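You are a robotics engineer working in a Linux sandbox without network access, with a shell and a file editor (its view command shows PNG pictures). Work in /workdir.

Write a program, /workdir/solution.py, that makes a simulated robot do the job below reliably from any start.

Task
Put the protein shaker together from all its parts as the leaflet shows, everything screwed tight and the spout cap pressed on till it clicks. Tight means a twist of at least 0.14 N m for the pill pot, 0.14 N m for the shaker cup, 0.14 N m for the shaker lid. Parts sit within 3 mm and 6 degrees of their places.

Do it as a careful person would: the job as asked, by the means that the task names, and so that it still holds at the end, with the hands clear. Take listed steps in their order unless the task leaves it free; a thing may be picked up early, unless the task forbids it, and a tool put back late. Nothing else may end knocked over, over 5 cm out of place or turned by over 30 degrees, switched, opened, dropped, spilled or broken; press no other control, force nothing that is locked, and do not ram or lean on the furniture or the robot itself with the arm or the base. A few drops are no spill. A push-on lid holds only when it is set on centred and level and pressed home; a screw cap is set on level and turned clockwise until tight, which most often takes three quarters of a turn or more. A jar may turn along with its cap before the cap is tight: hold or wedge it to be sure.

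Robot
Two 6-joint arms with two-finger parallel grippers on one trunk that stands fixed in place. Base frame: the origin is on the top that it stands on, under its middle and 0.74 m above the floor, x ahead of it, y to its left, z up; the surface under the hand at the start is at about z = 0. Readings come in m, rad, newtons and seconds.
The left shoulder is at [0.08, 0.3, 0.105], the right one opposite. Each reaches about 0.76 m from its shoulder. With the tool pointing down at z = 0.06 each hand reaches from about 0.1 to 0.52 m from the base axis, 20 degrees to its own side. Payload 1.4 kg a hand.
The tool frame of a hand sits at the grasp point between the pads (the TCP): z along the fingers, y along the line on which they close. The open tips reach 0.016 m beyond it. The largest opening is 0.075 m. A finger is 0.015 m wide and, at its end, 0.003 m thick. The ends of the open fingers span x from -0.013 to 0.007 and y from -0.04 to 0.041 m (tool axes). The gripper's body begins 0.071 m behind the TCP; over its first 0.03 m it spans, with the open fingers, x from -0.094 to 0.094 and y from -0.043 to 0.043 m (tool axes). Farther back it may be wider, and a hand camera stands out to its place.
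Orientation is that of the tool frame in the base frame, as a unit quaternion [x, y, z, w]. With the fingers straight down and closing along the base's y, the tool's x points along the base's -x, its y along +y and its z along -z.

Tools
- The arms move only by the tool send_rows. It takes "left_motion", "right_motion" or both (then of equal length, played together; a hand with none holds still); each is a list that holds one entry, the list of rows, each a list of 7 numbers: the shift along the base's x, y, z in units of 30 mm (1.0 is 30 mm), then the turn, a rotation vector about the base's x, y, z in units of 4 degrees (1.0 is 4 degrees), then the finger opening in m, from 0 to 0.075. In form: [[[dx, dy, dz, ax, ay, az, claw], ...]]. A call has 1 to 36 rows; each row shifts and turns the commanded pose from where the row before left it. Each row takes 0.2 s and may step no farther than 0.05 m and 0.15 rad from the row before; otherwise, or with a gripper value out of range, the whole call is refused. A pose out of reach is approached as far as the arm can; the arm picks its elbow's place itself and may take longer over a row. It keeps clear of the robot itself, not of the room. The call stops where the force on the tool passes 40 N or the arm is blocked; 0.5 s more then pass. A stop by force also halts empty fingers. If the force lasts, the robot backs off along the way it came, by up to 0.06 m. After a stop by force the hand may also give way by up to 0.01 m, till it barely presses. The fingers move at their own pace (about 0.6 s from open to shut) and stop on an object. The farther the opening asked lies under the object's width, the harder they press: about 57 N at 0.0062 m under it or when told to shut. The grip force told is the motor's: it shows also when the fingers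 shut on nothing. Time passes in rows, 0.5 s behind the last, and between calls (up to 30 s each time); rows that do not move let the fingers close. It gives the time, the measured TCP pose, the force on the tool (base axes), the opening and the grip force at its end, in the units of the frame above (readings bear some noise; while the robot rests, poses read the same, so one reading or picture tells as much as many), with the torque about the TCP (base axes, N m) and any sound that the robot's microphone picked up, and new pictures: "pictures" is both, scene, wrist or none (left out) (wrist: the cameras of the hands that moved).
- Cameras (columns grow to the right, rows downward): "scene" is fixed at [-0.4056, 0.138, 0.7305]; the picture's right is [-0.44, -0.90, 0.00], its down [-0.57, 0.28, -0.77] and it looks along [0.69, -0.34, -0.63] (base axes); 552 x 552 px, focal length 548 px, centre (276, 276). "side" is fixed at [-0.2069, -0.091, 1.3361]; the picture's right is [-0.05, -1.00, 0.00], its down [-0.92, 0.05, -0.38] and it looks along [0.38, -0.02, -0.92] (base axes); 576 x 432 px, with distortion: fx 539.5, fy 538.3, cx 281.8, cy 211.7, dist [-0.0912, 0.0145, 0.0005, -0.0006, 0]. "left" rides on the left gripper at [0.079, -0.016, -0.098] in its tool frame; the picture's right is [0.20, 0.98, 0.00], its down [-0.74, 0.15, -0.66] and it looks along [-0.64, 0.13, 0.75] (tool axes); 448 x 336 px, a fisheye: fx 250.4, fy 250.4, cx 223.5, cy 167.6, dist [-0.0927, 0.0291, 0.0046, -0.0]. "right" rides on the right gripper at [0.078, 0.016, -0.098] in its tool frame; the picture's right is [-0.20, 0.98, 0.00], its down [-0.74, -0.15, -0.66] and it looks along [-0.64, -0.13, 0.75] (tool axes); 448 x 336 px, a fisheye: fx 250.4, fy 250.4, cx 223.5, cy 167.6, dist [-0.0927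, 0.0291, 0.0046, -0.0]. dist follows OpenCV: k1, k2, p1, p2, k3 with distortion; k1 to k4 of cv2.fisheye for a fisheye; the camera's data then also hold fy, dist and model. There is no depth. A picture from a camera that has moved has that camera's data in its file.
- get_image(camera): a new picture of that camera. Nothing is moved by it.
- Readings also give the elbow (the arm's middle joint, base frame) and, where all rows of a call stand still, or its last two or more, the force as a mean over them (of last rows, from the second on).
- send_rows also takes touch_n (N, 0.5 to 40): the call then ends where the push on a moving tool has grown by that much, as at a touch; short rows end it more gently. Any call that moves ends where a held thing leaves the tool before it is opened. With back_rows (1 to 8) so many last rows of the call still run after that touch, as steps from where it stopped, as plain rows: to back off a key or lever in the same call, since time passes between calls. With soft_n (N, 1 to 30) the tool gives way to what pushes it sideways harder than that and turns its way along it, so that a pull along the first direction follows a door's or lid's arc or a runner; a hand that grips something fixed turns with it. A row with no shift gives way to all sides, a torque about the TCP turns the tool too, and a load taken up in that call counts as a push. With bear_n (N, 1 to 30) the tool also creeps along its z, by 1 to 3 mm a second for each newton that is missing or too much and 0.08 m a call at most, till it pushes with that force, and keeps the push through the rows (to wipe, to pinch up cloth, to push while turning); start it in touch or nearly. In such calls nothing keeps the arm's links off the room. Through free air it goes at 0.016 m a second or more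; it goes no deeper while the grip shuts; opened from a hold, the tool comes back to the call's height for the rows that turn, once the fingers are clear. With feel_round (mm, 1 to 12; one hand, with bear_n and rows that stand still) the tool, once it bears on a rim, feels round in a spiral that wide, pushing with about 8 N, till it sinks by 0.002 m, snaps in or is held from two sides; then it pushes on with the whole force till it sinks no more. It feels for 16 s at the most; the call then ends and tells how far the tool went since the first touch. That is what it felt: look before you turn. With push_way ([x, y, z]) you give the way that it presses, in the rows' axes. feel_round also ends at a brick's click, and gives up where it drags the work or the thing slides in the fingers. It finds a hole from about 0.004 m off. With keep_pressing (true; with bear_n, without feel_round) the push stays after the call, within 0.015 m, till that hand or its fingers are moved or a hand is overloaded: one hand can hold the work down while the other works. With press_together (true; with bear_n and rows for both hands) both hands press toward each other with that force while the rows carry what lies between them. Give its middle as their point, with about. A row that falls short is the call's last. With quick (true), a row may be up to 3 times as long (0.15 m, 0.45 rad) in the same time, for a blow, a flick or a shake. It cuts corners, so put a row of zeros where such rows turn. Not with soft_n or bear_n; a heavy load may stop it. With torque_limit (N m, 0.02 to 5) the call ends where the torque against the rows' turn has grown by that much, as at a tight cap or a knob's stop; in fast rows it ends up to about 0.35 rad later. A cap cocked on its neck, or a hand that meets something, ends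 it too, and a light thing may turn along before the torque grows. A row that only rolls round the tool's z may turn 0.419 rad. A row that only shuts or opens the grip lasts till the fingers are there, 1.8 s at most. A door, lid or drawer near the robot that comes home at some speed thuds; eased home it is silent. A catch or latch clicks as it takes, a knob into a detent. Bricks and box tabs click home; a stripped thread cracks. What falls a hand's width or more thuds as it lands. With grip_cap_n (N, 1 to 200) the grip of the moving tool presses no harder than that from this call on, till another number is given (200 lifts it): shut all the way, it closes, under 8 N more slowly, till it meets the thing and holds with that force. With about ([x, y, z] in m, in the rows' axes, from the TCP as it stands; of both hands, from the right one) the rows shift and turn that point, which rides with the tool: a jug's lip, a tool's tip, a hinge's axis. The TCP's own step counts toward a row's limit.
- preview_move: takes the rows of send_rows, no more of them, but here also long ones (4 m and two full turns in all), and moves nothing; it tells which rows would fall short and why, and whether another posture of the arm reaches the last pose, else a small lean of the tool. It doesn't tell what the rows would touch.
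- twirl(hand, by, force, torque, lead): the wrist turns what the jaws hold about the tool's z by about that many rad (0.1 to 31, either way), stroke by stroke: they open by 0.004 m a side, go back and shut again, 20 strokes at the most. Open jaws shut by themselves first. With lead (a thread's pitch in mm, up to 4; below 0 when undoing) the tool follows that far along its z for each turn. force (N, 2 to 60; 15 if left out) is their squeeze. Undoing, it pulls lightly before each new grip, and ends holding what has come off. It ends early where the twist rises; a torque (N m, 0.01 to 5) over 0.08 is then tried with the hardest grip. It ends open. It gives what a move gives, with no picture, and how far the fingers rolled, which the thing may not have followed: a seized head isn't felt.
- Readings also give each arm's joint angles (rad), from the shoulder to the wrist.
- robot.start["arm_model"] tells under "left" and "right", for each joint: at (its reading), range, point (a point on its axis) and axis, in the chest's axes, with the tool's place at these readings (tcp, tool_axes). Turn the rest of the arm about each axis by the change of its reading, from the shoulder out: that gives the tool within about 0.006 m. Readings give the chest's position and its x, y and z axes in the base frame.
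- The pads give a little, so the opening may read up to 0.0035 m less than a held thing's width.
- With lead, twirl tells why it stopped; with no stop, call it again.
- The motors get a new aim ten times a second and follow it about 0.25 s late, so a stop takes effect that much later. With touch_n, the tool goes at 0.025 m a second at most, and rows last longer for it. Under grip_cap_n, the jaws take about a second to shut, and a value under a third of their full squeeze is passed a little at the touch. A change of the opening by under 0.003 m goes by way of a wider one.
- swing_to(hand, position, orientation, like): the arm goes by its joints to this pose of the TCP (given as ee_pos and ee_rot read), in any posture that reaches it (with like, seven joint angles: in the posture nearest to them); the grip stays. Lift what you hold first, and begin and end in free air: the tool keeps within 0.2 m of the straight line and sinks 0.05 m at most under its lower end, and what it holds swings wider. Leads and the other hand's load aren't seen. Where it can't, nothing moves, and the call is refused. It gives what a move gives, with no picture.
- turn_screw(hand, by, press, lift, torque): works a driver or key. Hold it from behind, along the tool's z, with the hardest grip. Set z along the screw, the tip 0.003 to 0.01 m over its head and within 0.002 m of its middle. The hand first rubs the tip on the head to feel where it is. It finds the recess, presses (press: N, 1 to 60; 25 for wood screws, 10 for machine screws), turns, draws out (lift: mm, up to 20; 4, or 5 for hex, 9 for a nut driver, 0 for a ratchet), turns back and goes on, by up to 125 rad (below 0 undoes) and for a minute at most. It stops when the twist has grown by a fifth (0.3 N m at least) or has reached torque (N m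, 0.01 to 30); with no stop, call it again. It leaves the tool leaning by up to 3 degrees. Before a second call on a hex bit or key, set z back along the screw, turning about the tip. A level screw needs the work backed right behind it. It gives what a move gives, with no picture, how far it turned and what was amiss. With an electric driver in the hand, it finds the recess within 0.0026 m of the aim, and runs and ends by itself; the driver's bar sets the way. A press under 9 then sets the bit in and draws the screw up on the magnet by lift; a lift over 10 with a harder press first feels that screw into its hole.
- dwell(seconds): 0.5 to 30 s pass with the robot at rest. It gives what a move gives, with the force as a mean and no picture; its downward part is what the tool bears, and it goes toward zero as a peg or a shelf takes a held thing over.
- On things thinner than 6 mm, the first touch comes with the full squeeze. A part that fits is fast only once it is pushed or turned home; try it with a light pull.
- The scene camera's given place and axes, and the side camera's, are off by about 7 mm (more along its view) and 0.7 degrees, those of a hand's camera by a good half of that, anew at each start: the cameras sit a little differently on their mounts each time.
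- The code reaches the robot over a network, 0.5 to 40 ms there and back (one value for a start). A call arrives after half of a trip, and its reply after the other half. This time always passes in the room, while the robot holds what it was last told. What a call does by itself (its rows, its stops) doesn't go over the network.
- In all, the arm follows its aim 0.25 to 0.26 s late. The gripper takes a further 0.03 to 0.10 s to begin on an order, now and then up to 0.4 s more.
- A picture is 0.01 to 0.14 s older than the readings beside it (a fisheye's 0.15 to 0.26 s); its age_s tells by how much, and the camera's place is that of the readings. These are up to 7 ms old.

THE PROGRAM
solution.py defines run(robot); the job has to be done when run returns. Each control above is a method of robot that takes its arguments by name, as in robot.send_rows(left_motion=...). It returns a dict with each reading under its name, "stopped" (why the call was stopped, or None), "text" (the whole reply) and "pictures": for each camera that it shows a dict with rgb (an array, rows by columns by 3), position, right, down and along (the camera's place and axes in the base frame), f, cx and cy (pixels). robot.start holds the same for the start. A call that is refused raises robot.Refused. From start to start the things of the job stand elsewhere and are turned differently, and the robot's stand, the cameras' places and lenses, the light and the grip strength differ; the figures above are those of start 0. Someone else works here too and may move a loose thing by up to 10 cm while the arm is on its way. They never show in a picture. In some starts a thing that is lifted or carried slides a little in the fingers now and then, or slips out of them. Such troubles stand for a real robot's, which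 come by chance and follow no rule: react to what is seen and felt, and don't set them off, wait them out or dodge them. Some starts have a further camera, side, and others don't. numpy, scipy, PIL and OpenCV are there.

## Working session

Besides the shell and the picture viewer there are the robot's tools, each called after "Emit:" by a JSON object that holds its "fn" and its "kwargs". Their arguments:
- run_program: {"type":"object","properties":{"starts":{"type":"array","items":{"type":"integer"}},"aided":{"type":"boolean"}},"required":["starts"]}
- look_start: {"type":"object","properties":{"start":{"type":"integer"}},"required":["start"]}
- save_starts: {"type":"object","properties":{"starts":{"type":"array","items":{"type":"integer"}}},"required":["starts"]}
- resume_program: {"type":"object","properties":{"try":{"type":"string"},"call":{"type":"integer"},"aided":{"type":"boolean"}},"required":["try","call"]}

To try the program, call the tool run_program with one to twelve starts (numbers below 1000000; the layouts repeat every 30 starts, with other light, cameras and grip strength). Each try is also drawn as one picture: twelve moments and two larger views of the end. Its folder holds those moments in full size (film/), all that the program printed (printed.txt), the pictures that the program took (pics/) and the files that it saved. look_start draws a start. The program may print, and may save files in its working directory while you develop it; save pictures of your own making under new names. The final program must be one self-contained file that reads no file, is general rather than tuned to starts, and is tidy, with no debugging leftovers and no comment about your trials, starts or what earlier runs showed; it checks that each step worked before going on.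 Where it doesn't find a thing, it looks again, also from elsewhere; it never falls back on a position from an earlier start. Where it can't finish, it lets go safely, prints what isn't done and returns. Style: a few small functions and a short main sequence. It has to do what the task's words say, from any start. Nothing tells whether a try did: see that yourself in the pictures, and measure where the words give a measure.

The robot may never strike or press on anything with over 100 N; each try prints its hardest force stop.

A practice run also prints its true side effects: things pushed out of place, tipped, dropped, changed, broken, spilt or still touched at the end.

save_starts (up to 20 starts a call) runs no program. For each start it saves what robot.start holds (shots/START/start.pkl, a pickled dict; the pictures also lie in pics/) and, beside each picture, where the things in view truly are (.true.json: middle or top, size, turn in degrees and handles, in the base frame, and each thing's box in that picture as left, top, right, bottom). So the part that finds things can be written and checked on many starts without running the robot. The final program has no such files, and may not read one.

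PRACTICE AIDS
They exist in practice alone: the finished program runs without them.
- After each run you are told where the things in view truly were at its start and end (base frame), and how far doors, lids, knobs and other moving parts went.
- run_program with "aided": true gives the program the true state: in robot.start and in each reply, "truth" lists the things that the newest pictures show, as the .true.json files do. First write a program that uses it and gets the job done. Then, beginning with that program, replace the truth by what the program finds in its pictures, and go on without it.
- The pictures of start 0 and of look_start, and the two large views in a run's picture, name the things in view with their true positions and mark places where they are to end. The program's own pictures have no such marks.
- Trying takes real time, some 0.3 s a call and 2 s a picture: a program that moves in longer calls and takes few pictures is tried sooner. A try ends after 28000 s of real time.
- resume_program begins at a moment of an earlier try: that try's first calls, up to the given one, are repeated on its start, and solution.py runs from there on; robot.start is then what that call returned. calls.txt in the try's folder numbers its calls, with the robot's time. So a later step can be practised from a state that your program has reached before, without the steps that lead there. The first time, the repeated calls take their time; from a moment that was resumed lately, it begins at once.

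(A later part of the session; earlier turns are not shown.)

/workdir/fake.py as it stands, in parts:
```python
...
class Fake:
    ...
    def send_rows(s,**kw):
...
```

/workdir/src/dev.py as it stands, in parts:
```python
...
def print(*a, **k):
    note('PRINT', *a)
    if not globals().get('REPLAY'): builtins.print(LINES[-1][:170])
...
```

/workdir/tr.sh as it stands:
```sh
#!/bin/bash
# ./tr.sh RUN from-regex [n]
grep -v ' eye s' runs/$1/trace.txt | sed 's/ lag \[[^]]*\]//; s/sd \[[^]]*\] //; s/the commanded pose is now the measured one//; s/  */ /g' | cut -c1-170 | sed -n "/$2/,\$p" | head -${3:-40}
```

```bash
cd /workdir && cat src/6_bench.py
```

```text
# ---------------------------------------------------------------- what is known of the bench

class Bench:
    """The arms and all that stands round them.

    A Kalman filter keeps the errors of the arms' joints and the places of the parts, from what the hands see."""

    def __init__(self, robot):
        self.robot, self.state = robot, np.r_[ERRORS, ERRORS, np.zeros(2 * len(PARTS))]
        self.doubt = np.diag(np.r_[ERROR_SPREAD, ERROR_SPREAD, np.ones(2 * len(PARTS))]**2)
        self.arms = [Arm(robot, 'left', self.state[:12]), Arm(robot, 'right', self.state[12:24])]
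        self.shaker, self.standing, self.done, self.turned = stack(PARTS[:1]), {}, 1, 0.0
        self.fixed = [name for name in ('scene', 'side') if name in robot.start['pictures']]
        self.views = [View(robot.start['pictures'][name]) for name in self.fixed]
        self.views += [arm.view(fresh=False) for arm in self.arms]
        self.surroundings = Surroundings(self.views)

    def other(self, arm):
        return self.arms[arm is self.arms[0]]

    @property
    def lost(self):
        """The parts whose places are not known."""
        known = [*self.standing, *(arm.load for arm in self.arms)]
        return [part for part in (self.shaker, *PARTS[self.done:]) if part not in known]

    @property
    def floor(self):
        """The height that the arms keep above: that of the tallest part that might be anywhere."""
        return max([0.02] + [part.height + 0.008 for part in self.lost])

    def slot(self, part):
        return 24 + 2 * (PARTS.index(part) if part in PARTS else 0) + np.arange(2)

    def pose(self, part):
        return shift(*self.state[self.slot(part)]) @ self.standing[part]

    def perched(self, part):
        """Whether a part lies on or in the shaker."""
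        return part is not self.shaker and bool(norm((self.pose(part) - self.pose(self.shaker))[:2, 3]) < 0.025)

    def note(self, part, pose, doubt):
        """Takes a part to stand at a pose, and forgets where it stood."""
        k, place = self.slot(part), apply(pose, part.middle)[:2]
        self.doubt[k], self.doubt[:, k] = 0, 0
        self.state[k], self.doubt[k, k], self.standing[part] = place, doubt**2, shift(*-place) @ pose

    def build(self, done, gap=0.0):
        """Takes so many parts to be put together, the last of them a gap over its seat."""
        before, self.shaker, self.done = self.shaker, stack(PARTS[:done], gap), done
        self.standing[self.shaker] = self.standing.pop(before)
        self.standing.pop(PARTS[done - 1], None)

    def sensitivity(self, view, part, point):
        """How the place and the lean that a hand's camera sees of a part depend on the state."""
        arm, q = view.arm, view.arm.place(view)
        H, J, base = np.zeros((5, len(self.state))), arm.jacobian(q, point)[:5], np.eye(5)
        base[:3, 3:] = np.cross(np.eye(3)[:2], point - arm.base[:3, 3]).T
        H[:, 12 * self.arms.index(arm) + np.arange(12)] = -np.c_[J, J @ sag(q), base]
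        H[[X, Y], self.slot(part)] = 1
        return H

    def learn(self, view, part, seen):
        """Takes in a sighting of a part on the table. Gives what is left of the miss, or None if it cannot be one."""
        rest = turn(Z, heading(seen.pose) - heading(self.standing[part])) @ self.standing[part]
        pose = shift(*self.state[self.slot(part)]) @ rest
        point, expected = (apply(T, np.array([0, 0, seen.height])) for T in (seen.pose, pose))
        H, ray = self.sensitivity(view, part, point), np.r_[seen.ray, 0, 0]
        miss = np.r_[point - expected, np.cross(pose[:3, Z], seen.pose[:3, Z])[:2]]
        noise = seen.doubt + np.outer(ray, ray) * 0.012**2 + np.diag([(0.0045 * norm(ray))**2] * 3 + [0.015**2] * 2)
        weights = inv(H @ self.doubt @ H.T + noise)
        if miss @ weights @ miss > 25:
            return None
        gain = self.doubt @ H.T @ weights
        self.state += gain @ miss
        self.doubt -= gain @ H @ self.doubt
        self.standing[part] = rest
        left = (noise @ weights @ miss)[:3]
        return left - seen.ray * (left @ seen.ray) / (seen.ray @ seen.ray)

    def hiding(self, but):
        """The shapes that may hide things in a picture."""
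        return [(Surroundings.BOARD, self.surroundings.leaflet)] + [
            (part.shape, self.pose(part)) for part in self.standing if part not in but]

    def measure(self, view, near=0.4):
        """Measures the parts that a hand's picture shows where they are thought to be. Gives what learn gave for each."""
        seen = {}
        self.doubt[range(24), range(24)] += (0.01 * np.tile(ERROR_SPREAD, 2))**2
        for part in sorted(self.standing, key=lambda p: norm(self.pose(p)[:3, 3] - view.eye)):
            pose = self.pose(part)
            H = self.sensitivity(view, part, pose[:3, 3])[:3]
            if norm(apply(pose, part.corners) - view.eye, axis=1).min() < near:
                spread = 0.004 + 2 * np.sqrt(np.trace(H @ self.doubt @ H.T))
                others = self.hiding([part])
                sighting = fit_part(view, part, pose, min(spread, 0.03), others, 0.05)
                if sighting.score + 0.25 * contrast(view, part, sighting.pose, others) * (sighting.score > 0.2) > 0.35:
                    seen[part] = self.learn(view, part, sighting)
        view.arm.place(view)
        return {part: left for part, left in seen.items() if left is not None}

    def map_table(self, view):
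        """Marks the table as bare where a hand's picture shows it so, and round the parts."""
        bare = (seen_from_above(view, 'green', 0) > 0.5) & (norm(MAP - view.eye, axis=-1) < 0.6)
        for part in self.standing:
            bare |= norm(MAP - self.pose(part)[:3, 3], axis=-1) < part.reach + 0.03
        self.surroundings.mark_bare(bare)

    def room(self, arm, q, *args, **options):
        """How far the arm keeps from everything, and its joints from their stops."""
        slack = np.minimum(q - LOWEST, HIGHEST - q).min(-1) - 0.06
        return np.fmin(self.gaps(arm, q, *args, **options).min(-1), 0.15 * slack)

    def gaps(self, arm, q, opening=OPEN, skip=(), floor=-0.004, other=None):
        """How far each ball of the arm keeps from everything at the angles q; -1 where they are NaN."""
        valid = ~np.isnan(q).any(-1)
        centres, radii = arm.balls(q[valid], opening, skip)
        posts = np.array([(0.06, 0.3 * arm.side, 0.062, 0.15), (0.06, -0.3 * arm.side, 0.062, 0.15), (-0.01, 0, 0.07, 0.7)]
                         + [post for part in self.standing if part not in skip for post in self.posts(part)])
        aside = np.hypot(centres[..., X, None] - posts[:, X], centres[..., Y, None] - posts[:, Y]) - posts[:, 2]
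        above = centres[..., Z, None] - posts[:, 3]
        gaps = np.where(np.minimum(aside, above) > 0, np.hypot(aside, above), np.maximum(aside, above))
        gaps[:, 4:, 0] = np.minimum(gaps[:, 4:, 0], norm(centres[:, 4:, None] - centres[:, None, :2], axis=-1).min(-1) - 0.04)
        gaps[:, :7, 0] = 1
        gaps[:, WRIST, 0] = np.minimum(gaps[:, WRIST, 0], norm(centres[:, WRIST, :2] - arm.base[:2, 3], axis=1))
        over = radii + (centres[..., Z] - radii - floor) * np.where(np.arange(len(radii)) < BODY, 1, 4)
        gaps = np.minimum.reduce([gaps.min(-1), over, self.surroundings.distance(centres)])
        partner = self.other(arm)
        places, sizes = partner.balls(*((partner.q, partner.read('width')) if other is None else (other, 0.058)), skip)
        apart = (cdist(centres.reshape(-1, 3), places) - sizes - shyness(sizes)).min(1).reshape(gaps.shape)
        gaps = np.minimum(gaps, apart - shyness(radii))
        for place in arm.shunned:
            gaps = np.minimum(gaps, radii + 0.1 * norm((q[valid] - place) * LEVERS, axis=1)[:, None] - 0.015)
        every = np.full(valid.shape + radii.shape, -1.0)
        every[valid] = gaps - radii
        return every

    def posts(self, part):
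        """Upright cylinders (x, y, radius, height) that cover a part; the shaker's also cover the next part if it is lost."""
        cover, pose = cover_of(part), self.pose(part)
        top = apply(pose, part.corners)[:, Z].max()
        if part is self.shaker:
            top += sum(other.height for other in PARTS[self.done:][:1] if other in self.lost)
        return np.unique(np.c_[apply(pose, cover[:, :3])[:, :2], cover[:, 3], np.full(len(cover), top)].round(4), axis=0)


def shyness(radii):
    """How much further the robot wants balls of its two arms apart; the fingers may come close."""
    return 0.009 * ramp(radii, 0.013, 0.02)


# ---------------------------------------------------------------- getting about

def carry(arm, foot, side):
    """The pose of the tool, with a given heading, that has the load upright with its foot at a point."""
    return shift(*np.transpose(foot)) @ turn(Z, side - heading(inv(arm.held))) @ inv(arm.held)


def stations(arm):
    """Angles of the arm with the hand well above the table."""
    bearing, reach, z, tilt, swing = grid(np.arange(-100, 101, 20) * DEG, [0.16, 0.24, 0.32, 0.4], [0.15, 0.24, 0.33],
                                          np.array([0, 20, 45]) * DEG, np.array([-60, 0, 60]) * DEG).T
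    q = arm.solve(shift(*arm.base[:2, 3], z) @ turn(Z, bearing) @ shift(reach) @ turn(Z, swing) @ turn(Y, np.pi - tilt))
    return q[~np.isnan(q).any(1)]


class Pathfinder:
    """Finds ways for an arm that keep clear of everything. A load that is upright at both ends stays so."""

    MARGIN = 0.012

    def __init__(self, bench, arm, goal):
        self.bench, self.arm, self.ends = bench, arm, np.array([arm.q, goal])
        self.level = arm.load and (chain(self.ends, arm.base)[-1] @ arm.held)[:, Z, Z].min() > 0.98

    def gaps(self, q):
        arm = self.arm
        return self.bench.gaps(arm, q, max(arm.opening, arm.read('width')), floor=self.bench.floor)

    def steadied(self, q):
        if not self.level:
            return q
        tool = chain(q, self.arm.base)[-1]
        return self.arm.solve(carry(self.arm, (tool @ self.arm.held)[:, :3, 3], heading(tool)))

    def walk(self, a, b):
        return self.steadied(np.linspace(a, b, int(np.abs(a - b).max() / 0.06) + 2))

    def survey(self, a, b):
        """The angles along a leg, the gaps there, and the least gaps allowed so soon after its start."""
        q = self.walk(a, b)
        gaps, gone = self.gaps(q), np.linspace(0, norm((a - b) * LEVERS), len(q))[:, None]
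        return q, gaps, np.minimum(self.MARGIN, gaps[0] + 0.02 * gone), np.minimum(self.MARGIN, gaps[-1] + 0.02 * gone[::-1])

    def toll(self, a, b):
        _, gaps, leaving, arriving = self.survey(a, b)
        blocked = gaps.min() < -0.5 or (gaps < np.minimum(leaving, arriving) - 0.003).any()
        return np.inf if blocked else 1 + 4 * np.exp(-gaps.min(1) / 0.02).mean()

    def cheapest(self, nodes):
        """The best way from the first node to the second. Tolls are worked out only for legs that seem to pay."""
        cost, known = cdist(nodes * LEVERS, nodes * LEVERS) + 0.1, set()
        while True:
            total, before = dijkstra(cost, indices=1, return_predecessors=True)
            if np.isinf(total[0]):
                return None
            way = [0]
            while way[-1] != 1:
                way.append(before[way[-1]])
            legs = list(zip(way, way[1:]))
            if known.issuperset(legs):
                return np.vstack([self.walk(nodes[a], nodes[b]) for a, b in legs])
            for a, b in set(legs) - known:
                cost[a, b] = cost[b, a] = cost[a, b] * self.toll(nodes[a], nodes[b])
                known |= {(a, b), (b, a)}

    def explore(self):
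        """Grows a tree of ways from each end at random till they meet, and gives the nodes that join them."""
        chance, trees = np.random.default_rng(0), [[[end]] for end in self.ends]
        for k in range(2500):
            aim = self.ends[k % 2] + chance.normal(size=6) * chance.uniform(0.1, 1.2)
            aim, met = self.steadied(np.clip(aim, LOWEST + 0.12, HIGHEST - 0.12)[None])[0], []
            for tree in (trees[k % 2], trees[1 - k % 2]) if not np.isnan(aim).any() else ():
                way = tree[np.argmin(norm((np.array([way[-1] for way in tree]) - aim) * LEVERS, axis=1))]
                q, gaps, leaving, _ = self.survey(way[-1], aim)
                free = np.cumprod((gaps >= leaving).all(1)).sum()
                if free < 2:
                    break
                aim = q[free - 1]
                tree.append(way + [aim])
                met += tree[-1][1:]
                if free == len(q) and tree is not trees[k % 2]:
                    return np.array(met)
        raise NoWay(f'no free way for the {self.arm.name} arm')

    def route(self):
        """Closely spaced angles from where the arm is to the goal."""
        arm, ends = self.arm, self.ends
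        raised = arm.solve(shift(z=np.array([0.04, 0.08, 0.12]))[:, None] @ chain(ends, arm.base)[-1]).reshape(-1, 6)
        free = self.steadied(stations(arm))
        free = free[np.argsort(cdist(free, ends).sum(1))]
        free = free[self.gaps(free).min(1) > 0.025]
        nodes = np.vstack([ends, raised[self.gaps(raised).min(1) > 0], free[:20], free[20::12]])
        way = self.cheapest(nodes)
        way = self.cheapest(np.vstack([nodes, self.explore()])) if way is None else way
        if way is None:
            raise NoWay(f'no free way for the {arm.name} arm')
        return way


def travel(bench, arm, pose):
    goal = arm.solve(pose)
    if np.isnan(goal).any():
        raise NoWay(f'the {arm.name} arm cannot reach')
    if np.abs(goal - arm.q).max() > 0.02:
        arm.follow(Pathfinder(bench, arm, goal).route(), pace=0.35 if arm.load is bench.shaker else 0.8, rest=2)
        arm.aim = arm.reading


def resting_place(bench, arm):
    """Angles at which the arm is folded up, clear of things and out of the other's way."""
    bearing, reach, z, tilt = grid(np.arange(-90, 91, 10) * DEG, [0.15, 0.19], [0.24, 0.3, 0.36], [35 * DEG, 50 * DEG]).T
    poses = shift(*arm.base[:2, 3], z) @ turn(Z, bearing) @ shift(reach) @ turn(Y, np.pi - tilt)
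    q, away = arm.solve(poses), np.minimum(arm.side * poses[:, Y, 3], 0.35)
    return q[np.argmax(np.minimum(bench.room(arm, q), 0.04) + 0.15 * away - 0.01 * np.abs(bearing) - 0.02 * z)]


def park(bench, arm):
    arm.rest = resting_place(bench, arm)
    travel(bench, arm, chain(arm.rest, arm.base)[-1])


# ---------------------------------------------------------------- looking for the parts

def claims_of(bench, part, views, others, rests):
    """The likeliest places of a part, each weighed by how well all the pictures bear it out: (weight, place, pose)."""
    found = [candidate for view in views for rest in rests
             for candidate in candidates(view, part, rest, others, bench.surroundings.in_front)]
    claims = []
    for like, pose in sorted(found, key=lambda candidate: -candidate[0]):
        place = apply(pose, part.middle)[:2]
        if like > 0.06 and len(claims) < 3 and all(norm(place - claim[1]) > 0.04 for claim in claims):
            near = [view for view in views if not view.fisheye or norm(view.eye[:2] - place) < 0.45]
            claims.append((like**2 + sum(likeness(view, part, pose, 0.02, others)[0]**2 for view in near), place, pose))
    return claims


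def identify(bench, parts, views, fallen=False):
    """Notes each part where the pictures show it best; of two parts that claim one place, the likelier."""
    taken = [apply(bench.pose(part), part.middle)[:2] for part in bench.standing if part not in parts]
    claims = [(*claim, part) for part in parts
              for claim in claims_of(bench, part, views, bench.hiding(parts), part.rests if fallen else part.rests[:1])]
    missing = set(parts)
    for weight, place, pose, part in sorted(claims, key=lambda claim: -claim[0]):
        note_claim(part, weight, place)
        if part in missing and weight > 0.04 and all(norm(place - other) > 0.04 for other in taken):
            bench.note(part, pose, 0.02)
            missing.remove(part)
            taken.append(place)


def look_round(bench, arm, points, count, been):
    """Takes pictures of points on the table from several sides, the least seen first."""
    views, weights = [], np.ones(len(points))
    for _ in range(count):
        q = stations(arm)
        q = q[bench.room(arm, q, floor=bench.floor) > 0.03]
        x, y, z = np.moveaxis(apply(inv(chain(q, arm.base)[-1] @ arm.mount), points), -1, 0)
        shown = (np.abs(x) < z) & (-0.65 * z < y) & (y < np.where(np.abs(x) < 0.15 * z, 0.4, -0.1) * z)
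        worth = shown * ramp(np.sqrt(x**2 + y**2 + z**2), 0.6, 0.25)
        k = np.argmax(np.sqrt(worth @ weights + 0.01) * np.minimum(cdist(q, been + [arm.q]).min(1), 1.5))
        been.append(q[k])
        weights *= 1 - 0.6 * worth[k]
        arm.follow(Pathfinder(bench, arm, q[k]).route(), rest=2)
        views.append(arm.view())
    park(bench, arm)
    return views


def search(bench, parts, count, fallen=False):
    """Finds parts and measures their places, looking from further places while one is missing. Gives the pictures."""
    middle = grid(np.arange(0.15, 0.5, 0.15), [-0.15, 0.15], [0.0])
    anywhere = np.array([p for p in MAP[::20, ::20].reshape(-1, 3) if bench.surroundings.in_front(p)])
    been, views = {arm: [] for arm in bench.arms}, []
    for attempt in range(3):
        for arm in bench.arms:
            park(bench, arm)
        views += [View(bench.robot.get_image(camera=name)['pictures'][name]) for name in bench.fixed]
        identify(bench, parts, views, fallen)
        points = [bench.pose(part)[:3, 3] for part in parts if part in bench.standing]
        points = np.vstack(points + [anywhere if attempt or len(points) < len(parts) else middle[:len(points) - 1]])
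        close = [view for arm in bench.arms for view in look_round(bench, arm, points, count + attempt, been[arm])]
        views += close
        identify(bench, parts, views, fallen)
        seen = set().union(*(bench.measure(view) for view in close))
        for view in close:
            view.arm.place(view)
            bench.map_table(view)
        parts = [part for part in parts if part not in seen]
        if not parts:
            break
    if not set(parts) <= set(bench.standing):
        raise Trouble('cannot find the ' + ' or the '.join(part.name for part in parts))
    return views


def survey(bench, _):
    """Finds everything, and with that the errors of the arms."""
    parts = [bench.shaker] + PARTS[1:]
    identify(bench, parts, bench.views)
    for arm in bench.arms:
        bench.map_table(*look_round(bench, arm, grid([0.05, 0.15], arm.side * np.array([0.48, 0.56]), [0.0]), 1, []))
    bench.surroundings.review(search(bench, parts, 6))
```

```bash
cd /workdir && cat solution.py; ls runs | tail -12; for r in runs/031* runs/032*; do echo $r; cat $r/printed.txt; done; ./tr.sh 030_start7 'scoop|lowered|sd |== ' 40
```

```text
def run(robot):
    def show(tag, r):
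        T = {t['name']: t for t in r.get('truth') or []}
        print(tag, r['time'], r['right_width'], r['right_grasp_force'], [(T[n]['centre'][:2], T[n]['yaw']) for n in ('powder pot', 'powder scoop') if n in T])
    def grip(ws, cap=200, **k): show(f'{ws} {cap}', robot.send_rows(right_motion=[[[0, 0, 0, 0, 0, 0, w] for w in ws]], grip_cap_n=cap, **k))
    for w in (0.008, 0.011, 0.012, 0.013, 0.014, 0.016, 0.018, 0.021): grip([w], pictures='wrist')
029_start39
029_start47
029_start50
029_start94
030_start1
030_start2
030_start5
030_start6
030_start7
030_start8
031_start7
032_start7
runs/031_start7
start 339.6 0.0106 59.3 [([0.363, -0.039], 11.0), ([0.362, -0.039], -27.0)]
0 3 340.9 0.0115 7.6 [([0.363, -0.039], 11.0), ([0.361, -0.039], -27.0)]
0.0156 3 342.0 0.0164 0.0 [([0.369, -0.041], -1.0), ([0.366, -0.041], -34.0)]
0.0156 3 342.7 0.0164 0.1 [([0.369, -0.041], -1.0), ([0.366, -0.041], -34.0)]
runs/032_start7
[0.008] 200 340.9 0.011 25.2 [([0.363, -0.039], 11.0), ([0.362, -0.039], -27.0)]
[0.011] 200 341.8 0.0106 59.0 [([0.367, -0.041], 4.0), ([0.366, -0.04], -30.0)]
[0.012] 200 343.0 0.0122 0.0 [([0.367, -0.041], 4.0), ([0.366, -0.039], -31.0)]
[0.013] 200 343.8 0.0122 0.0 [([0.367, -0.041], 4.0), ([0.366, -0.039], -31.0)]
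[0.014] 200 345.0 0.0142 0.1 [([0.367, -0.041], 4.0), ([0.366, -0.039], -31.0)]
[0.016] 200 346.3 0.0164 0.0 [([0.367, -0.041], 4.0), ([0.366, -0.039], -31.0)]
[0.018] 200 347.6 0.0184 0.0 [([0.367, -0.041], 4.0), ([0.366, -0.039], -31.0)]
[0.021] 200 348.8 0.0212 0.1 [([0.367, -0.041], 4.0), ([0.366, -0.039], -31.0)]
```

```bash
cd /workdir && cat src/1_geometry.py src/3_vision.py
```

```text
"""Puts a protein shaker together with two arms. Lengths are in m and poses are 4 x 4 matrices."""
from collections import namedtuple
from contextlib import contextmanager, suppress
from functools import cached_property

import cv2
import numpy as np
from numpy.linalg import inv, norm
from scipy.sparse.csgraph import dijkstra
from scipy.spatial import ConvexHull
from scipy.spatial.distance import cdist
from scipy.spatial.transform import Rotation

X, Y, Z = range(3)
MM, DEG = 0.001, np.pi / 180


class Trouble(Exception):
    """A step did not go as it should."""


class NoWay(Trouble):
    """An arm cannot get to a place, and has not set out."""


# ---------------------------------------------------------------- geometry

def turn(axis, angle):
    T = np.zeros(np.shape(angle) + (4, 4)) + np.eye(4)
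    i, j = (axis + 1) % 3, (axis + 2) % 3
    T[..., i, i] = T[..., j, j] = np.cos(angle)
    T[..., j, i], T[..., i, j] = np.sin(angle), -np.sin(angle)
    return T


def shift(x=0.0, y=0.0, z=0.0):
    T = np.zeros(np.broadcast(x, y, z).shape + (4, 4)) + np.eye(4)
    T[..., X, 3], T[..., Y, 3], T[..., Z, 3] = x, y, z
    return T


def frame(position, axes):
    T = shift(*position)
    T[:3, :3] = axes
    return T


def nudge(twist, pivot):
    """The motion that turns about a pivot by twist[3:] and shifts by twist[:3]."""
    return frame(pivot + twist[:3], Rotation.from_rotvec(twist[3:]).as_matrix()) @ shift(*-pivot)


def difference(A, B):
    """The shift and the rotation vector that lead from pose A to pose B."""
    return np.r_[B[:3, 3] - A[:3, 3], Rotation.from_matrix(B[:3, :3] @ A[:3, :3].T).as_rotvec()]


def apply(T, points):
    return points @ np.swapaxes(T[..., :3, :3], -1, -2) + (T[..., None, :3, 3] if T.ndim > 2 else T[:3, 3])


def heading(T):
    """Where the x axis of a pose points, seen from above."""
    return np.arctan2(-T[..., X, Y], T[..., Y, Y])


def upright(T):
    return shift(*T[:3, 3]) @ turn(Z, heading(T))


def grid(*axes):
    return np.stack(np.meshgrid(*axes, indexing='ij'), -1).reshape(-1, len(axes))


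class Shape:
    """A solid of upright tubes (r in, r out, z0, z1, x) and boxes (pose, low corner, high corner)."""

    def __init__(self, tubes=(), boxes=()):
        self.tubes, self.boxes = np.reshape(tubes, (-1, 5)), list(boxes)
        rims = [(side, radii[side], round(z, 9), x) for *radii, z0, z1, x in self.tubes
                for side in (0, 1) for z in (z0, z1)]
        self.rims = [rim[1:] for rim in rims if rim[1] and rims.count(rim) == 1]

    def hides(self, points, eye, gap):
        """Whether the solid, shrunk by the gap, lies between each point and the eye."""
        d = np.where(np.abs(eye - points) < 1e-9, 1e-9, eye - points)
        hit = np.zeros(len(points), bool)
        for r0, r1, z0, z1, x in self.tubes:
            ends = (np.array([[z0 + gap], [z1 - gap]]) - points[:, Z]) / d[:, Z]
            t0, t1 = np.maximum(ends.min(0), 0), np.minimum(ends.max(0), 1)
            a = points[:, :2] - [x, 0]
            nearest = np.clip(-(a * d[:, :2]).sum(1) / (d[:, :2]**2).sum(1), t0, t1)
            first, last, least = (norm(a + t[:, None] * d[:, :2], axis=1) for t in (t0, t1, nearest))
            hit |= (t0 < t1) & (least < r1 - gap) & (np.maximum(first, last) > r0 + gap * (r0 > 0))
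        for T, low, high in self.boxes:
            ends = (np.array([[low + gap], [high - gap]]) - apply(inv(T), points)) / (d @ T[:3, :3] + 1e-12)
            hit |= np.maximum(ends.min(0).max(1), 0) < np.minimum(ends.max(0).min(1), 1)
        return hit

    def lines(self, eye, step):
        """Points and tangents along all rims, corners and outlines, as seen from the eye."""
        found = []
        for r, z, x in self.rims:
            a = np.linspace(0, 2 * np.pi, int(2 * np.pi * r / step) + 4, endpoint=False)
            found.append((np.c_[x + r * np.cos(a), r * np.sin(a), z + 0 * a], np.c_[-np.sin(a), np.cos(a), 0 * a]))
        for _, r1, z0, z1, x in self.tubes:
            far = np.hypot(eye[X] - x, eye[Y])
            for side in (-1, 1) if far > r1 else ():
                a = np.arctan2(eye[Y], eye[X] - x) + side * np.arccos(r1 / far)
                found.append(line(*(np.array([x + r1 * np.cos(a), r1 * np.sin(a), z]) for z in (z0, z1)), step))
        for T, low, high in self.boxes:
            for axis, u, v in np.ndindex(3, 2, 2):
                ends = [np.where(np.roll([end, u, v], axis), high, low) for end in (0, 1)]
                found.append(line(*apply(T, np.array(ends)), step))
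        return map(np.vstack, zip(*found))


def line(a, b, step):
    """Points and tangents along a straight edge."""
    n = int(norm(b - a) / step) + 1
    return a + np.outer((np.arange(n) + 0.5) / n, b - a), np.tile((b - a) / norm(b - a), (n, 1))


def solid(tubes, fins=()):
    """A shape from sizes in mm: tubes (r in, r out, z0, z1[, x]) and fins (degrees, r0, r1, half width, z0, z1)."""
    return Shape([np.array((tube + (0,))[:5]) * MM for tube in tubes],
                 [(turn(Z, a * DEG), np.array([r0, -w, z0]) * MM, np.array([r1, w, z1]) * MM)
                  for a, r0, r1, w, z0, z1 in fins])


# ---------------------------------------------------------------- kinematics

AXES = (Z, Y, Y, Y, X, Z)
LINKS = shift(np.array([0.02, 0, -0.06, 0, 0, 0.044]), 0, np.array([0, 0.264, 0.245, 0.0738, 0, 0.1668]))
LOWEST = np.array([-2.5, -1.0, 0.3, -1.536, -1.536, -2.059])
HIGHEST = np.array([2.5, 2.059, 3.054, 1.536, 1.536, 2.059])
LEVERS = np.array([1, 1, 1, 0.6, 0.6, 0.5])
OPEN = 0.075

# The outline of a finger in the tool frame, y counted from its inner face.
FINGER = np.array([(7.3, 21.2, -44.9), (7.4, 7.4, -12), (7.2, 5.9, -3.2), (7.2, 2.8, 14.7), (7.3, 0.4, 17.3),
                   (-6.1, -0.3, 13.4), (-44.9, 1.9, -30)]) * MM

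# Balls (x, y, z, radius) that cover a finger, the rest of the right hand, and the links by their joints' frames.
FINGER_BALLS = np.array([(1, 2, 9, 7), (-4, 3, -5, 11), (0, 5, -17, 9), (-22, 4, -24, 13), (-3, 10, -31, 12),
                         (-42, 7, -42, 13), (-2, 14, -52, 12), (-64, 10, -52, 13), (-86, 15, -52, 9)]) * MM
HAND_BALLS = np.array([(x, y, z, r) for x, z, r in ((-85, -80, 18), (-5, -83, 14)) for y in (-30, 0, 30)]
                      + [(-44, 0, -105, 36), (-44, 0, -140, 34), (83, 17, -103, 17), (94, 19, -116, 18),
                         (45, 10, -122, 18), (5, 0, -125, 24)]) * MM
LINK_BALLS = {1: np.array([(0, 0, z, 42) for z in (80, 140, 200, 264)]) * MM,
              2: np.array([(-45, 0, 0, 55)] + [(-60, 0, z, 36) for z in (50, 98, 147, 196, 245)]) * MM,
              3: np.array([(0, 0, 74, 36), (-50, 0, 66, 40)]) * MM}
WRIST, BODY = 10, len(HAND_BALLS) + sum(map(len, LINK_BALLS.values()))


def chain(q, base):
    """The frames of the six joints and, last, of the tool."""
    frames, T = [], base
    for k, axis in enumerate(AXES):
        frames.append(T @ turn(axis, q[..., k]))
        T = frames[-1] @ LINKS[k]
    return frames + [T]


def angles(T, base):
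    """The joint angles that put the tool at a pose; NaN where it is too far."""
    wrist = inv(base) @ T @ inv(LINKS[5])
    yaw = np.arctan2(wrist[..., Y, 3], wrist[..., X, 3])
    M = inv(LINKS[0]) @ turn(Z, -yaw) @ wrist
    pitch = (np.arctan2(M[..., X, Z], M[..., Z, Z]) + 1) % (2 * np.pi) - 1
    r, z = M[..., X, 3] - LINKS[3, Z, 3] * np.sin(pitch), M[..., Z, 3] - LINKS[3, Z, 3] * np.cos(pitch)
    upper, fore, crank = LINKS[1, Z, 3], norm(LINKS[2, :3, 3]), np.arctan2(-LINKS[2, X, 3], LINKS[2, Z, 3])
    cos = (r**2 + z**2 - upper**2 - fore**2) / (2 * upper * fore)
    bend = np.arccos(np.where(np.abs(cos) < 1, cos, np.nan))
    lift = np.arctan2(r, z) - np.arctan2(fore * np.sin(bend), upper + fore * cos)
    return np.stack([yaw, lift, bend + crank, pitch - lift - bend - crank,
                     -np.arcsin(M[..., Y, Z]), np.arctan2(M[..., Y, X], M[..., Y, Y])], -1)


# ---------------------------------------------------------------- fitting shapes to pictures

Sighting = namedtuple('Sighting', 'pose score height ray doubt')
TABLE = -0.17 - 0.1j  # the table's green, as the logarithms of red and blue over green


def camera_pose(picture):
    u, _, vt = np.linalg.svd(np.array([picture['right'], picture['down'], picture['along']]).T)
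    return frame(picture['position'], u @ vt)


def ramp(value, zero, one):
    return np.clip((value - zero) / (one - zero), 0, 1)


def colour_cast(chroma):
    """How far off the table's colour is in a picture: it is the greenest of the common colours."""
    edges = np.linspace(-0.205, 0.205, 42)
    counts = np.histogram2d((chroma - TABLE).real, (chroma - TABLE).imag, [edges, edges])[0]
    red, blue = grid(edges[1:] - 0.005, edges[1:] - 0.005).T
    k = np.argmax((cv2.GaussianBlur(counts, (0, 0), 1.5).ravel() - 10) * np.exp(-12 * red - 6 * blue))
    return red[k] + 1j * blue[k] if counts.sum() > 5000 else 0


def colour_maps(image):
    """For each colour, how much each pixel looks like it, from 0 to 1."""
    light = np.log(image + 4)
    chroma = light[..., 0] - light[..., 1] + 0.04 + 1j * (light[..., 2] - light[..., 1])
    chroma -= colour_cast(chroma[light[..., 1] > 3.7])
    strength = np.abs(chroma)

    def hue(angle, within):
        return ramp(np.abs(np.angle(chroma * np.exp(-1j * angle * DEG))) / DEG, within + 8, within)

    maps = {name: hue(angle, within) * ramp(strength, least, least + 0.12) for name, angle, within, least in
            (('red', -5, 15, 0.2), ('orange', -48, 16, 0.25), ('yellow', -80, 12, 0.2), ('teal', 180, 14, 0.25),
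             ('blue', 130, 28, 0.2))}
    maps['green'] = hue(-150, 25) * ramp(strength, 0.05, 0.1) * ramp(strength, 0.5, 0.4)
    shade = light.max(-1) - np.average(light[..., 1], weights=maps['green'] * ramp(light[..., 1], 3.5, 4.2) + 1e-3)
    grey = ramp(strength, 0.25, 0.15) * (1 - maps['green'])
    maps['black'] = np.maximum(grey * ramp(shade, 0.4, 0.1), ramp(shade, -0.5, -0.9) * ramp(strength, 0.5, 0.35))
    maps['white'] = grey * ramp(shade, -0.3, 0.2)
    maps['paper'] = grey * ramp(shade, 0.15, 0.45)
    maps['green'] *= ramp(shade, -1.1, -0.8)
    return {name: values.astype(np.float32) for name, values in maps.items()}


class View:
    """One picture with its lens and its camera's pose."""

    def __init__(self, picture, pose=None):
        self.pose = camera_pose(picture) if pose is None else pose
        self.f = np.array([picture['f'], picture.get('fy', picture['f'])])
        self.centre = np.array([picture['cx'], picture['cy']], float)
        self.k, self.fisheye = np.array(picture.get('dist', np.zeros(5))), picture.get('model') == 'fisheye'
        self.image = cv2.GaussianBlur(picture['rgb'].astype(np.float32), (0, 0), 0.6)
        self.gx, self.gy = (cv2.Sobel(self.image, cv2.CV_32F, 1 - k, k, scale=1 / 8) for k in (0, 1))
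        self.noise = float(np.median(norm(self.gx, axis=2))) + 0.3
        self.free, self.arm = np.pad(np.ones(np.subtract(self.image.shape[:2], 4), np.float32), 2), None
        if self.fisheye:
            rows, columns = np.indices(self.free.shape)
            self.free[np.hypot(columns - self.centre[0], rows - self.centre[1]) > 0.96 * self.f[0]] = 0

    @cached_property
    def colours(self):
        return colour_maps(self.image)

    @property
    def eye(self):
        return self.pose[:3, 3]

    def project(self, points):
        v, k = (points - self.eye) @ self.pose[:3, :3], self.k
        r = np.hypot(v[..., X], v[..., Y]) + 1e-12
        t = np.arctan2(r, v[..., Z]) if self.fisheye else r / np.maximum(v[..., Z], 1e-3)
        s = t**2 if self.fisheye else np.minimum(t**2, 1)
        bent = t * (1 + s * (k[0] + s * (k[1] + s * k[2] * self.fisheye)))
        return v[..., :2] * (bent / r)[..., None] * self.f + self.centre

    def at(self, image, uv):
        where = np.asarray(uv, np.float32).reshape(len(uv), -1, 2)
        values = [cv2.remap(image, where[k:k + 30000], None, cv2.INTER_LINEAR) for k in range(0, len(uv), 30000)]
        return np.concatenate(values).reshape(uv.shape[:-1] + image.shape[2:])

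    def normals(self, points, tangents):
        t = self.project(points + 1e-4 * tangents) - self.project(points)
        return t[..., ::-1] * [-1, 1] / (norm(t, axis=-1, keepdims=True) + 1e-12)

    def edge(self, uv, n):
        """How strong the picture's edge is across the normals n."""
        gx, gy = self.at(self.gx, uv), self.at(self.gy, uv)
        across = norm(gx * n[..., :1] + gy * n[..., 1:], axis=-1)
        return np.maximum(across - norm(gy * n[..., :1] - gx * n[..., 1:], axis=-1), 0)

    def support(self, points, normals, shifts):
        """How well the picture's edges bear out an outline, for each of many shifts of it."""
        some = slice(None, None, len(points) // 70 + 1)
        e = self.edge(self.project(points[some] + shifts[:, None]), normals[some])
        return (e / (e + 6 * self.noise)).mean(1)

    def match(self, points, normals, reach):
        """Pixels along each normal to the best edge within reach, and that edge's weight."""
        s = np.arange(-reach - 0.5, reach + 0.6, 0.5)
        e = self.edge(self.project(points)[:, None] + s[:, None] * normals[:, None], normals[:, None])
        inner = e[:, 1:-1]
        worth = ((inner >= e[:, :-2]) & (inner > e[:, 2:])) * inner**2 / (inner**2 + (4 * self.noise)**2)
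        i, k = np.arange(len(e)), np.argmax(worth * np.exp(-(s[1:-1] / reach)**2), 1)
        a, b, c = e[i, k], e[i, k + 1], e[i, k + 2]
        return s[k + 1] + np.clip(0.25 * (a - c) / (a - 2 * b + c - 1e-9), -0.25, 0.25), worth[i, k]


def unhidden(view, points, others):
    """Which points are in the picture and not behind other shapes."""
    shown = view.at(view.free, view.project(points)) > 0.5
    for other, where in others:
        shown &= ~other.hides(apply(inv(where), points), apply(inv(where), view.eye), -0.3 * MM)
    return shown


def outline(view, shape, pose, others=()):
    """The edges of a shape that neither itself nor other shapes hide: points, and their normals in the picture."""
    eye = apply(inv(pose), view.eye)
    points, tangents = shape.lines(eye, 3 * norm(eye) / view.f[0])
    shown = ~shape.hides(points, eye, 0.3 * MM)
    points = apply(pose, points)
    shown &= unhidden(view, points, others)
    return points[shown], view.normals(points[shown], tangents[shown] @ pose[:3, :3].T)


def refine(view, edges, pose, pivot, leeway):
    """Moves a pose till the edges that belong to it lie on the picture's.

    Gives the pose, the share of the edges that were found, and the covariance of its twist about the pivot."""
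    prior, moved = np.diag(np.array(leeway)**-2.0), np.zeros(6)
    for reach in (3, 3, 2, 2, 1.5, 1.5):
        points, normals = edges(pose)
        if len(points) < 12:
            return pose, 0.0, inv(prior)
        off, found = view.match(points, normals, reach)
        uv, middle = view.project(points), apply(pose, pivot)
        J = np.stack([((view.project(points + 1e-5 * e) - uv) * normals).sum(1) / 1e-5 for e in np.eye(3)], 1)
        J, step = np.c_[J, np.cross(points - middle, J)], np.zeros(6)
        for _ in range(3):
            weight = found / (1 + (3 * (off - J @ step) / reach)**2)
            doubt = inv(J.T @ (J * weight[:, None]) + prior)
            step = doubt @ (J.T @ (weight * off) - prior @ moved)
        pose, moved = nudge(step, middle) @ pose, moved + step
    return pose, weight.mean(), doubt


def fit(view, shape, pose, spread, others=(), lean=0.05):
    """Finds a shape within about spread of a pose."""
    points, normals = outline(view, shape, pose, others)
    if len(points) < 12:
        return Sighting(pose, 0.0, 0.0, None, None)
    ray = points.mean(0) - view.eye
    axes = np.linalg.svd(ray[None])[2]
    across = np.linspace(-spread, spread, 2 * min(int(0.7 * spread * view.f[0] / norm(ray)) + 1, 18) + 1)
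    shifts = grid(np.linspace(-spread, spread, 5), across, across) @ axes
    best = shifts[np.argmax(view.support(points, normals, shifts) * (1 - 0.05 * norm(shifts, axis=1) / spread))]
    height = apply(inv(pose), points)[:, Z].mean()
    pose, score, doubt = refine(view, lambda T: outline(view, shape, T, others), shift(*best) @ pose,
                                np.array([0, 0, height]), [spread] * 3 + [lean, lean, 0.3])
    shown = len(points) / max(len(outline(view, shape, pose)[0]), len(points))
    return Sighting(pose, score * min(1, 4 * shown), height, ray + best, doubt[:5, :5])


def find_mount(picture, tool, opening):
    """The pose of a hand's camera in the tool frame, set right by where it sees its own fingers."""
    view = View(picture, inv(tool) @ camera_pose(picture))
    fingers = [(FINGER + [0, opening / 2, 0]) * [1, side, 1] for side in (-1, 1)]
    points, tangents = map(np.vstack, zip(*(line(a, b, MM) for f in fingers for a, b in zip(f, f[1:]))))
    shifts = grid(*[np.arange(-13, 14) * MM] * 3)
    start = shift(*shifts[np.argmax(view.support(points, view.normals(points, tangents), shifts))])
    pose, score, _ = refine(view, lambda T: (apply(T, points), view.normals(apply(T, points), tangents)), start,
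                            np.zeros(3), [0.004] * 3 + [0.003] * 3)
    return inv(pose) @ view.pose, score
```

```bash
cd /workdir && cat src/4_finding.py; cat tools.py tr.sh dry.sh replay.py state.py
```

```text
# ---------------------------------------------------------------- finding things anywhere on the table

CELL = 0.004
MAP_X, MAP_Y = np.arange(-0.1, 0.85, CELL), np.arange(-0.75, 0.75, CELL)
MAP = grid(MAP_X, MAP_Y, [0.0]).reshape(len(MAP_X), len(MAP_Y), 3)


def seen_from_above(view, colour, height):
    """A map of where a level plane is seen in a colour."""
    return view.at(view.colours[colour] * view.free, view.project(MAP + [0, 0, height]))


def contrast(view, part, pose, others=()):
    """How much more of the part's colour there is within its outline than round it."""
    middle, reach = np.array([0, 0, part.height / 2]), np.hypot(part.reach, part.height / 2) + 0.006
    eye = apply(inv(pose), view.eye)
    axes, across = np.linalg.svd((middle - eye)[None])[2], np.linspace(-reach, reach, 40)
    plane = middle + grid([0.0], across, across) @ axes
    behind = eye + (plane - eye) * (1 + reach / norm(middle - eye))
    inside = part.shape.hides(behind, eye, 0).reshape(40, 40)
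    around = cv2.dilate(inside.astype(np.uint8), np.ones((7, 7))).astype(bool) & ~inside
    points = apply(pose, eye + (plane - eye) * (1 - 0.5 * reach / norm(middle - eye)))
    shown = unhidden(view, points, others).reshape(40, 40)
    if (inside & shown).sum() < 0.4 * inside.sum() or not (around & shown).any():
        return 0.0
    colour = view.at(view.colours[part.colour], view.project(points)).reshape(40, 40)
    return (colour[inside & shown].mean() - colour[around & shown].mean()) * ((inside & shown).sum() / inside.sum())**0.5


def explained(view, shape, pose, others):
    """How much of the picture's edges a shape accounts for; lines that fall together count once."""
    points, normals = outline(view, shape, pose, others)
    if len(points) < 12:
        return -np.inf
    uv = view.project(points)
    e = view.edge(uv[:, None] + np.array([-0.7, 0, 0.7])[:, None] * normals[:, None], normals[:, None]).max(1)
    return ((e / (e + 6 * view.noise) - 0.25) / np.exp(-cdist(uv, uv, 'sqeuclidean') / 8).sum(1)).sum()


def spun(part, pose, angle):
    """A pose of a part, turned about the vertical through its middle."""
    middle = apply(pose, part.middle)
    return shift(*middle) @ turn(Z, angle) @ shift(*-middle) @ pose


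def fit_part(view, part, pose, spread, others, lean):
    """Finds a part within about spread of a pose, whichever way it is turned."""
    def support(T):
        points, normals = outline(view, part.shape, T, others)
        return view.support(points, normals, near).max() if len(points) > 12 else 0

    if part.round and abs(pose[Z, Z]) > 0.95 or not unhidden(view, apply(pose, part.corners), ()).any():
        return fit(view, part.shape, pose, spread, others, lean)
    near = grid(*[np.linspace(-1, 1, 11) * min(spread, 0.02)] * 2, [0.0])
    seen = fit(view, part.shape, max(spun(part, pose, ROUND), key=support), spread, others, lean)
    best = max(spun(part, seen.pose, np.arange(0, 360, 6) * DEG), key=lambda T: explained(view, part.shape, T, others))
    return seen if np.allclose(best, seen.pose) else fit(view, part.shape, best, 0.004, others, lean / 2)


def blobs(view, part, rest, wanted):
    """The middles of the patches of a part's colour and about its size, the likeliest first."""
    corners = apply(rest, part.corners[part.corners[:, Z] >= part.coloured])
    size, bottom, top = np.ptp(corners[:, :2], axis=0).max(), corners[:, Z].min(), corners[:, Z].max()
    low = min((top - bottom) / 2, 0.025)
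    colour = np.minimum(*(seen_from_above(view, part.colour, z) for z in (bottom + low, max(bottom + low, top - 0.05))))
    patches = cv2.morphologyEx((colour > 0.4).astype(np.uint8), cv2.MORPH_CLOSE, np.ones((3, 3)))
    _, _, boxes, middles = cv2.connectedComponentsWithStats(patches)
    found, green = [], cv2.blur(seen_from_above(view, 'green', 0), (round(size / CELL) + 12,) * 2)
    for box, (j, i) in zip(boxes[1:], np.round(middles[1:]).astype(int)):
        slant = norm((MAP[i, j] - view.eye)[:2]) / view.eye[Z]
        misfit = abs(np.log(CELL * box[2:4].max() / (size + slant * low)))
        if misfit < 0.8 and wanted(MAP[i, j]):
            found.append((misfit - 2 * green[i, j], i, j))
    return [MAP[i, j] for _, i, j in sorted(found)]


def likeness(view, part, pose, spread, others):
    """How well a picture shows a part resting at about a pose, and the pose that it would then have."""
    seen = fit_part(view, part, pose, spread, others, 0.03)
    if not seen.score:
        return 0.0, pose
    pose = spun(part, pose, heading(seen.pose) - heading(pose))
    found, expected = (apply(T, np.array([0, 0, seen.height])) - view.eye for T in (seen.pose, pose))
    stretch = expected[Z] / found[Z]
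    like = seen.score * contrast(view, part, seen.pose, others) * np.exp(-((stretch - 1) / 0.12)**2)
    return max(like, 0), shift(*stretch * found - expected) @ pose


def candidates(view, part, rest, others, wanted):
    """Where a picture shows something like a part, at places that are wanted: (likeness, pose) for each."""
    spread = 0.012 + 0.12 * part.height + (part.reach - part.radius) / 2
    return [likeness(view, part, shift(*blob) @ rest, spread, others) for blob in blobs(view, part, rest, wanted)[:4]]


def leaflet_support(view, poses):
    """How well a picture shows a leaflet at each pose: paper within its outline, none round it, table before it."""
    def sample(colour, up, along):
        up, along = grid(up, along).T
        points = np.c_[0.13 * up * np.where(up < 0, 2, 1), 0.21 * along, 0.265 * np.maximum(up, 0)]
        return view.at(colour * view.free, view.project(apply(poses, points))).mean(1)

    wide, high = np.linspace(-0.9, 0.9, 7), np.linspace(0.1, 0.9, 5)
    paper, green = (cv2.blur(view.colours[name], (5, 5)) for name in ('paper', 'green'))
    facing = apply(inv(poses), view.eye[None])[:, 0] @ [-0.265, 0, 0.13] > 0
    return facing * (sample(paper, high, wide) + sample(paper - green, [0.04], wide)
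                     + sample(green - paper, [-0.05], wide) + sample(paper, [0.95], wide) - sample(paper, [1.06], wide)
                     + sample(paper, high, [-0.94, 0.94]) - sample(paper, high, [-1.07, 1.07]))


class Surroundings:
    """The leaflets, walls round the table but at its front, and low clutter wherever it has not been seen bare.

    The leaflet's pose is at the middle of its lower edge, with x pointing into it. A second one stands to its right."""

    BOARD = Shape(boxes=[(turn(Y, np.arctan2(0.13, 0.265)), np.array([0, -1.0, 0]), np.array([0.01, 0.21, 0.295]))])

    def __init__(self, views):
        self.leaflet, self.bare = np.eye(4), np.zeros(MAP.shape[:2], np.uint8)
        self.place_leaflet(views, np.arange(0.2, 0.7, 0.02), np.arange(-0.4, 0.6, 0.02), np.arange(-30, 121, 5))
        self.review(views)
        self.table = np.any([seen_from_above(view, 'green', 0) > 0.5 for view in views if not view.fisheye], 0)
        self.mark_bare(False)

    def place_leaflet(self, views, *ranges):
        x, y, angle = grid(*ranges).T
        poses = self.leaflet @ shift(x, y) @ turn(Z, angle * DEG)
        self.leaflet = poses[np.argmax(sum(leaflet_support(view, poses) for view in views))]

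    def review(self, views):
        self.place_leaflet(views, *[np.linspace(-0.04, 0.04, 17)] * 2, np.arange(-6, 7))

    def mark_bare(self, cells):
        self.bare |= cells
        self.clear = CELL * cv2.distanceTransform(np.pad(self.bare[1:-1, 1:-1], 1), cv2.DIST_L2, 5)
        table = cv2.morphologyEx(self.table | self.bare, cv2.MORPH_OPEN, np.ones((15, 15))) > 0
        free = np.vstack([MAP[table][:, :2], grid([-0.2, 0.3], [-0.42, 0.42])])
        self.walls = ConvexHull(np.vstack([free, free - 0.3 * self.leaflet[:2, X]])).equations

    def in_front(self, point):
        x, y, _ = apply(inv(self.leaflet), point)
        return x < (0.01 if y < 0.21 else 0.19) and min(norm(point[:2] - [0.06, y]) for y in (-0.3, 0.3)) < 0.8

    def distance(self, points):
        x, y, z = np.moveaxis(apply(inv(self.leaflet), points), -1, 0)
        board = np.maximum.reduce([(0.13 * z - 0.265 * x) / 0.295, z - 0.265, y - 0.21])
        cell = np.clip(np.round((points - MAP[0, 0])[..., :2] / CELL).astype(int), 0, np.subtract(self.bare.shape, 1))
        clutter = np.hypot(self.clear[cell[..., X], cell[..., Y]], np.maximum(z - 0.03, 0))
        walls = -(points[..., :2] @ self.walls[:, :2].T + self.walls[:, 2]).max(-1)
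        return np.minimum.reduce([board - 0.01, 0.19 - x, walls - 0.03, points[..., X] + 0.2, clutter])
import pickle, json, numpy as np, cv2, glob, os
from PIL import Image
def load(s): return pickle.load(open(f'/workdir/shots/{s}/start.pkl','rb'))
def truth(s):
    T={}
    for f in glob.glob(f'/workdir/shots/{s}/pics/*.true.json'):
        for t in json.load(open(f))['things']: T.setdefault(t['name'],t)
    return T
def sheet(ims,cols,fn,scale=1.0):
    h=max(i.shape[0] for i in ims); w=max(i.shape[1] for i in ims)
    rows=(len(ims)+cols-1)//cols
    S=np.zeros((rows*h,cols*w,3),np.uint8)
    for k,i in enumerate(ims):
        S[(k//cols)*h:(k//cols)*h+i.shape[0],(k%cols)*w:(k%cols)*w+i.shape[1]]=i
    if scale!=1: S=cv2.resize(S,None,fx=scale,fy=scale,interpolation=cv2.INTER_CUBIC if scale>1 else cv2.INTER_AREA)
    Image.fromarray(S).save(fn)
def log(run): return pickle.load(open(f'/workdir/runs/{run}/log.pkl','rb'))
def crop(im,c,h,s):
    M=np.array([[s,0,s*(h-c[0])],[0,s,s*(h-c[1])]],float)
    return cv2.warpAffine(im,M,(int(2*h*s),int(2*h*s)),flags=cv2.INTER_CUBIC)
def gam(im,g=0.7): return (255*(im/255.)**g).astype(np.uint8)
#!/bin/bash
# ./tr.sh RUN from-regex [n]
grep -v ' eye s' runs/$1/trace.txt | sed 's/ lag \[[^]]*\]//; s/sd \[[^]]*\] //; s/the commanded pose is now the measured one//; s/  */ /g' | cut -c1-170 | sed -n "/$2/,\$p" | head -${3:-40}
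#!/bin/bash
cd /workdir; A=(); B=(); i=0; for s in "$@"; do if (( i++ % 2 )); then B+=($s); else A+=($s); fi; done
(OMP_NUM_THREADS=1 python3 fake.py "${A[@]}" > /tmp/a.txt 2>&1 & OMP_NUM_THREADS=1 python3 fake.py "${B[@]}" > /tmp/b.txt 2>&1; wait); cat /tmp/a.txt /tmp/b.txt | grep -v '^ *File\|^$\|^ *[~^]\+$\|^    [a-z]' | sed 's/Traceback (most recent call last)://'
# python3 replay.py RUN [first_call last_call]: re-runs solution.py on the recorded replies, draws the fits
import sys; from tools import *
RUN=sys.argv[1]; REC=log(RUN); LO_,HI_=(int(sys.argv[2]),int(sys.argv[3])) if len(sys.argv)>3 else (0,-1)
class Done(BaseException): pass
class Fake:
    Refused=ValueError
    def __init__(s): s.start=REC[0][2]; s.k=0
    def __getattr__(s,name):
        def f(**kw):
            s.k+=1
            if s.k>=len(REC) or (HI_>0 and s.k>HI_): raise Done
            if REC[s.k][0]!=name or set(kw)!=set(REC[s.k][1]): print('DIVERGED at',s.k,name,set(kw),set(REC[s.k][1])); raise Done
            return REC[s.k][2]
        return f
REPLAY=True
src=sys.argv[4] if len(sys.argv)>4 else 'solution.py'
exec(compile(open(src).read(),src,'exec'))
IMS=[]; _fit=fit; F=Fake()
def fit(view,shape,pose,spread,others=(),*a,**kw):
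    s=_fit(view,shape,pose,spread,others,*a,**kw)
    if LO_<=F.k<=HI_ and s.doubt is not None:
        P0,_=outline(view,shape,pose,others); P,_=outline(view,shape,s.pose,others)
        if len(P):
            uv=view.project(P); c=(uv.min(0)+uv.max(0))/2; h=max(np.ptp(uv,axis=0).max()/2+10,25); z=110/h
            im=gam(crop(np.clip(view.image,0,255).astype(np.uint8),c,h,z)).copy()[:219,:219]
            for u in (uv-c+h)*z: cv2.circle(im,(int(round(u[0])),int(round(u[1]))),1,(255,255,0),-1)
            cv2.putText(im,f'#{F.k} s{s.score:.2f} {(s.pose-pose)[:3,3]*1e3}',(2,14),0,0.38,(255,255,255),1); IMS.append(im)
    return s
try: run(F)
except Done: pass
if IMS: sheet(IMS[:24],6 if len(IMS)>4 else 4,'v/a.png')
# exec after setting RUN, UPTO: replays the run's own solution.py up to a call; leaves B (bench) and the module's names
import sys,io,contextlib; from tools import *
REC=log(RUN)
class Done(BaseException): pass
class Fake:
    Refused=ValueError
    def __init__(s): s.start=REC[0][2]; s.k=0
    def __getattr__(s,name):
        def f(**kw):
            s.k+=1
            if s.k>=len(REC) or s.k>UPTO: raise Done
            return REC[s.k][2]
        return f
REPLAY=True; exec(compile(open(f'runs/{RUN}/solution.py').read(),'old','exec'))
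_B=Bench.__init__
def init(s,r):
    global B; B=s; _B(s,r)
Bench.__init__=init; F=Fake()
with contextlib.redirect_stdout(io.StringIO()):
    try: run(F)
    except Done: pass
```

```bash
cd /workdir && cat > rel.tmpl <<'EOF'
def run(robot):
    def show(tag, r):
        T = {t['name']: t for t in r.get('truth') or []}
        print(tag, r['time'], r['right_width'], r['right_grasp_force'], r['right_ee_pos'], [(T[n]['centre'][:2], T[n]['yaw']) for n in ('powder pot', 'powder scoop') if n in T])
    def grip(ws, cap=200, dz=0, **k): show(f'{ws} {cap}', robot.send_rows(right_motion=[[[0, 0, dz, 0, 0, 0, w] for w in ws]], grip_cap_n=cap, pictures='wrist', **k))
    show('start', robot.start)
EOF
cp rel.tmpl solution.py; cat >> solution.py <<'EOF'
    grip([0.014], dz=0.003)
    grip([0.018], dz=0.003)
    grip([0.022], dz=0.003)
    grip([0.026], dz=0.003)
EOF
```

```text
(no output)
```

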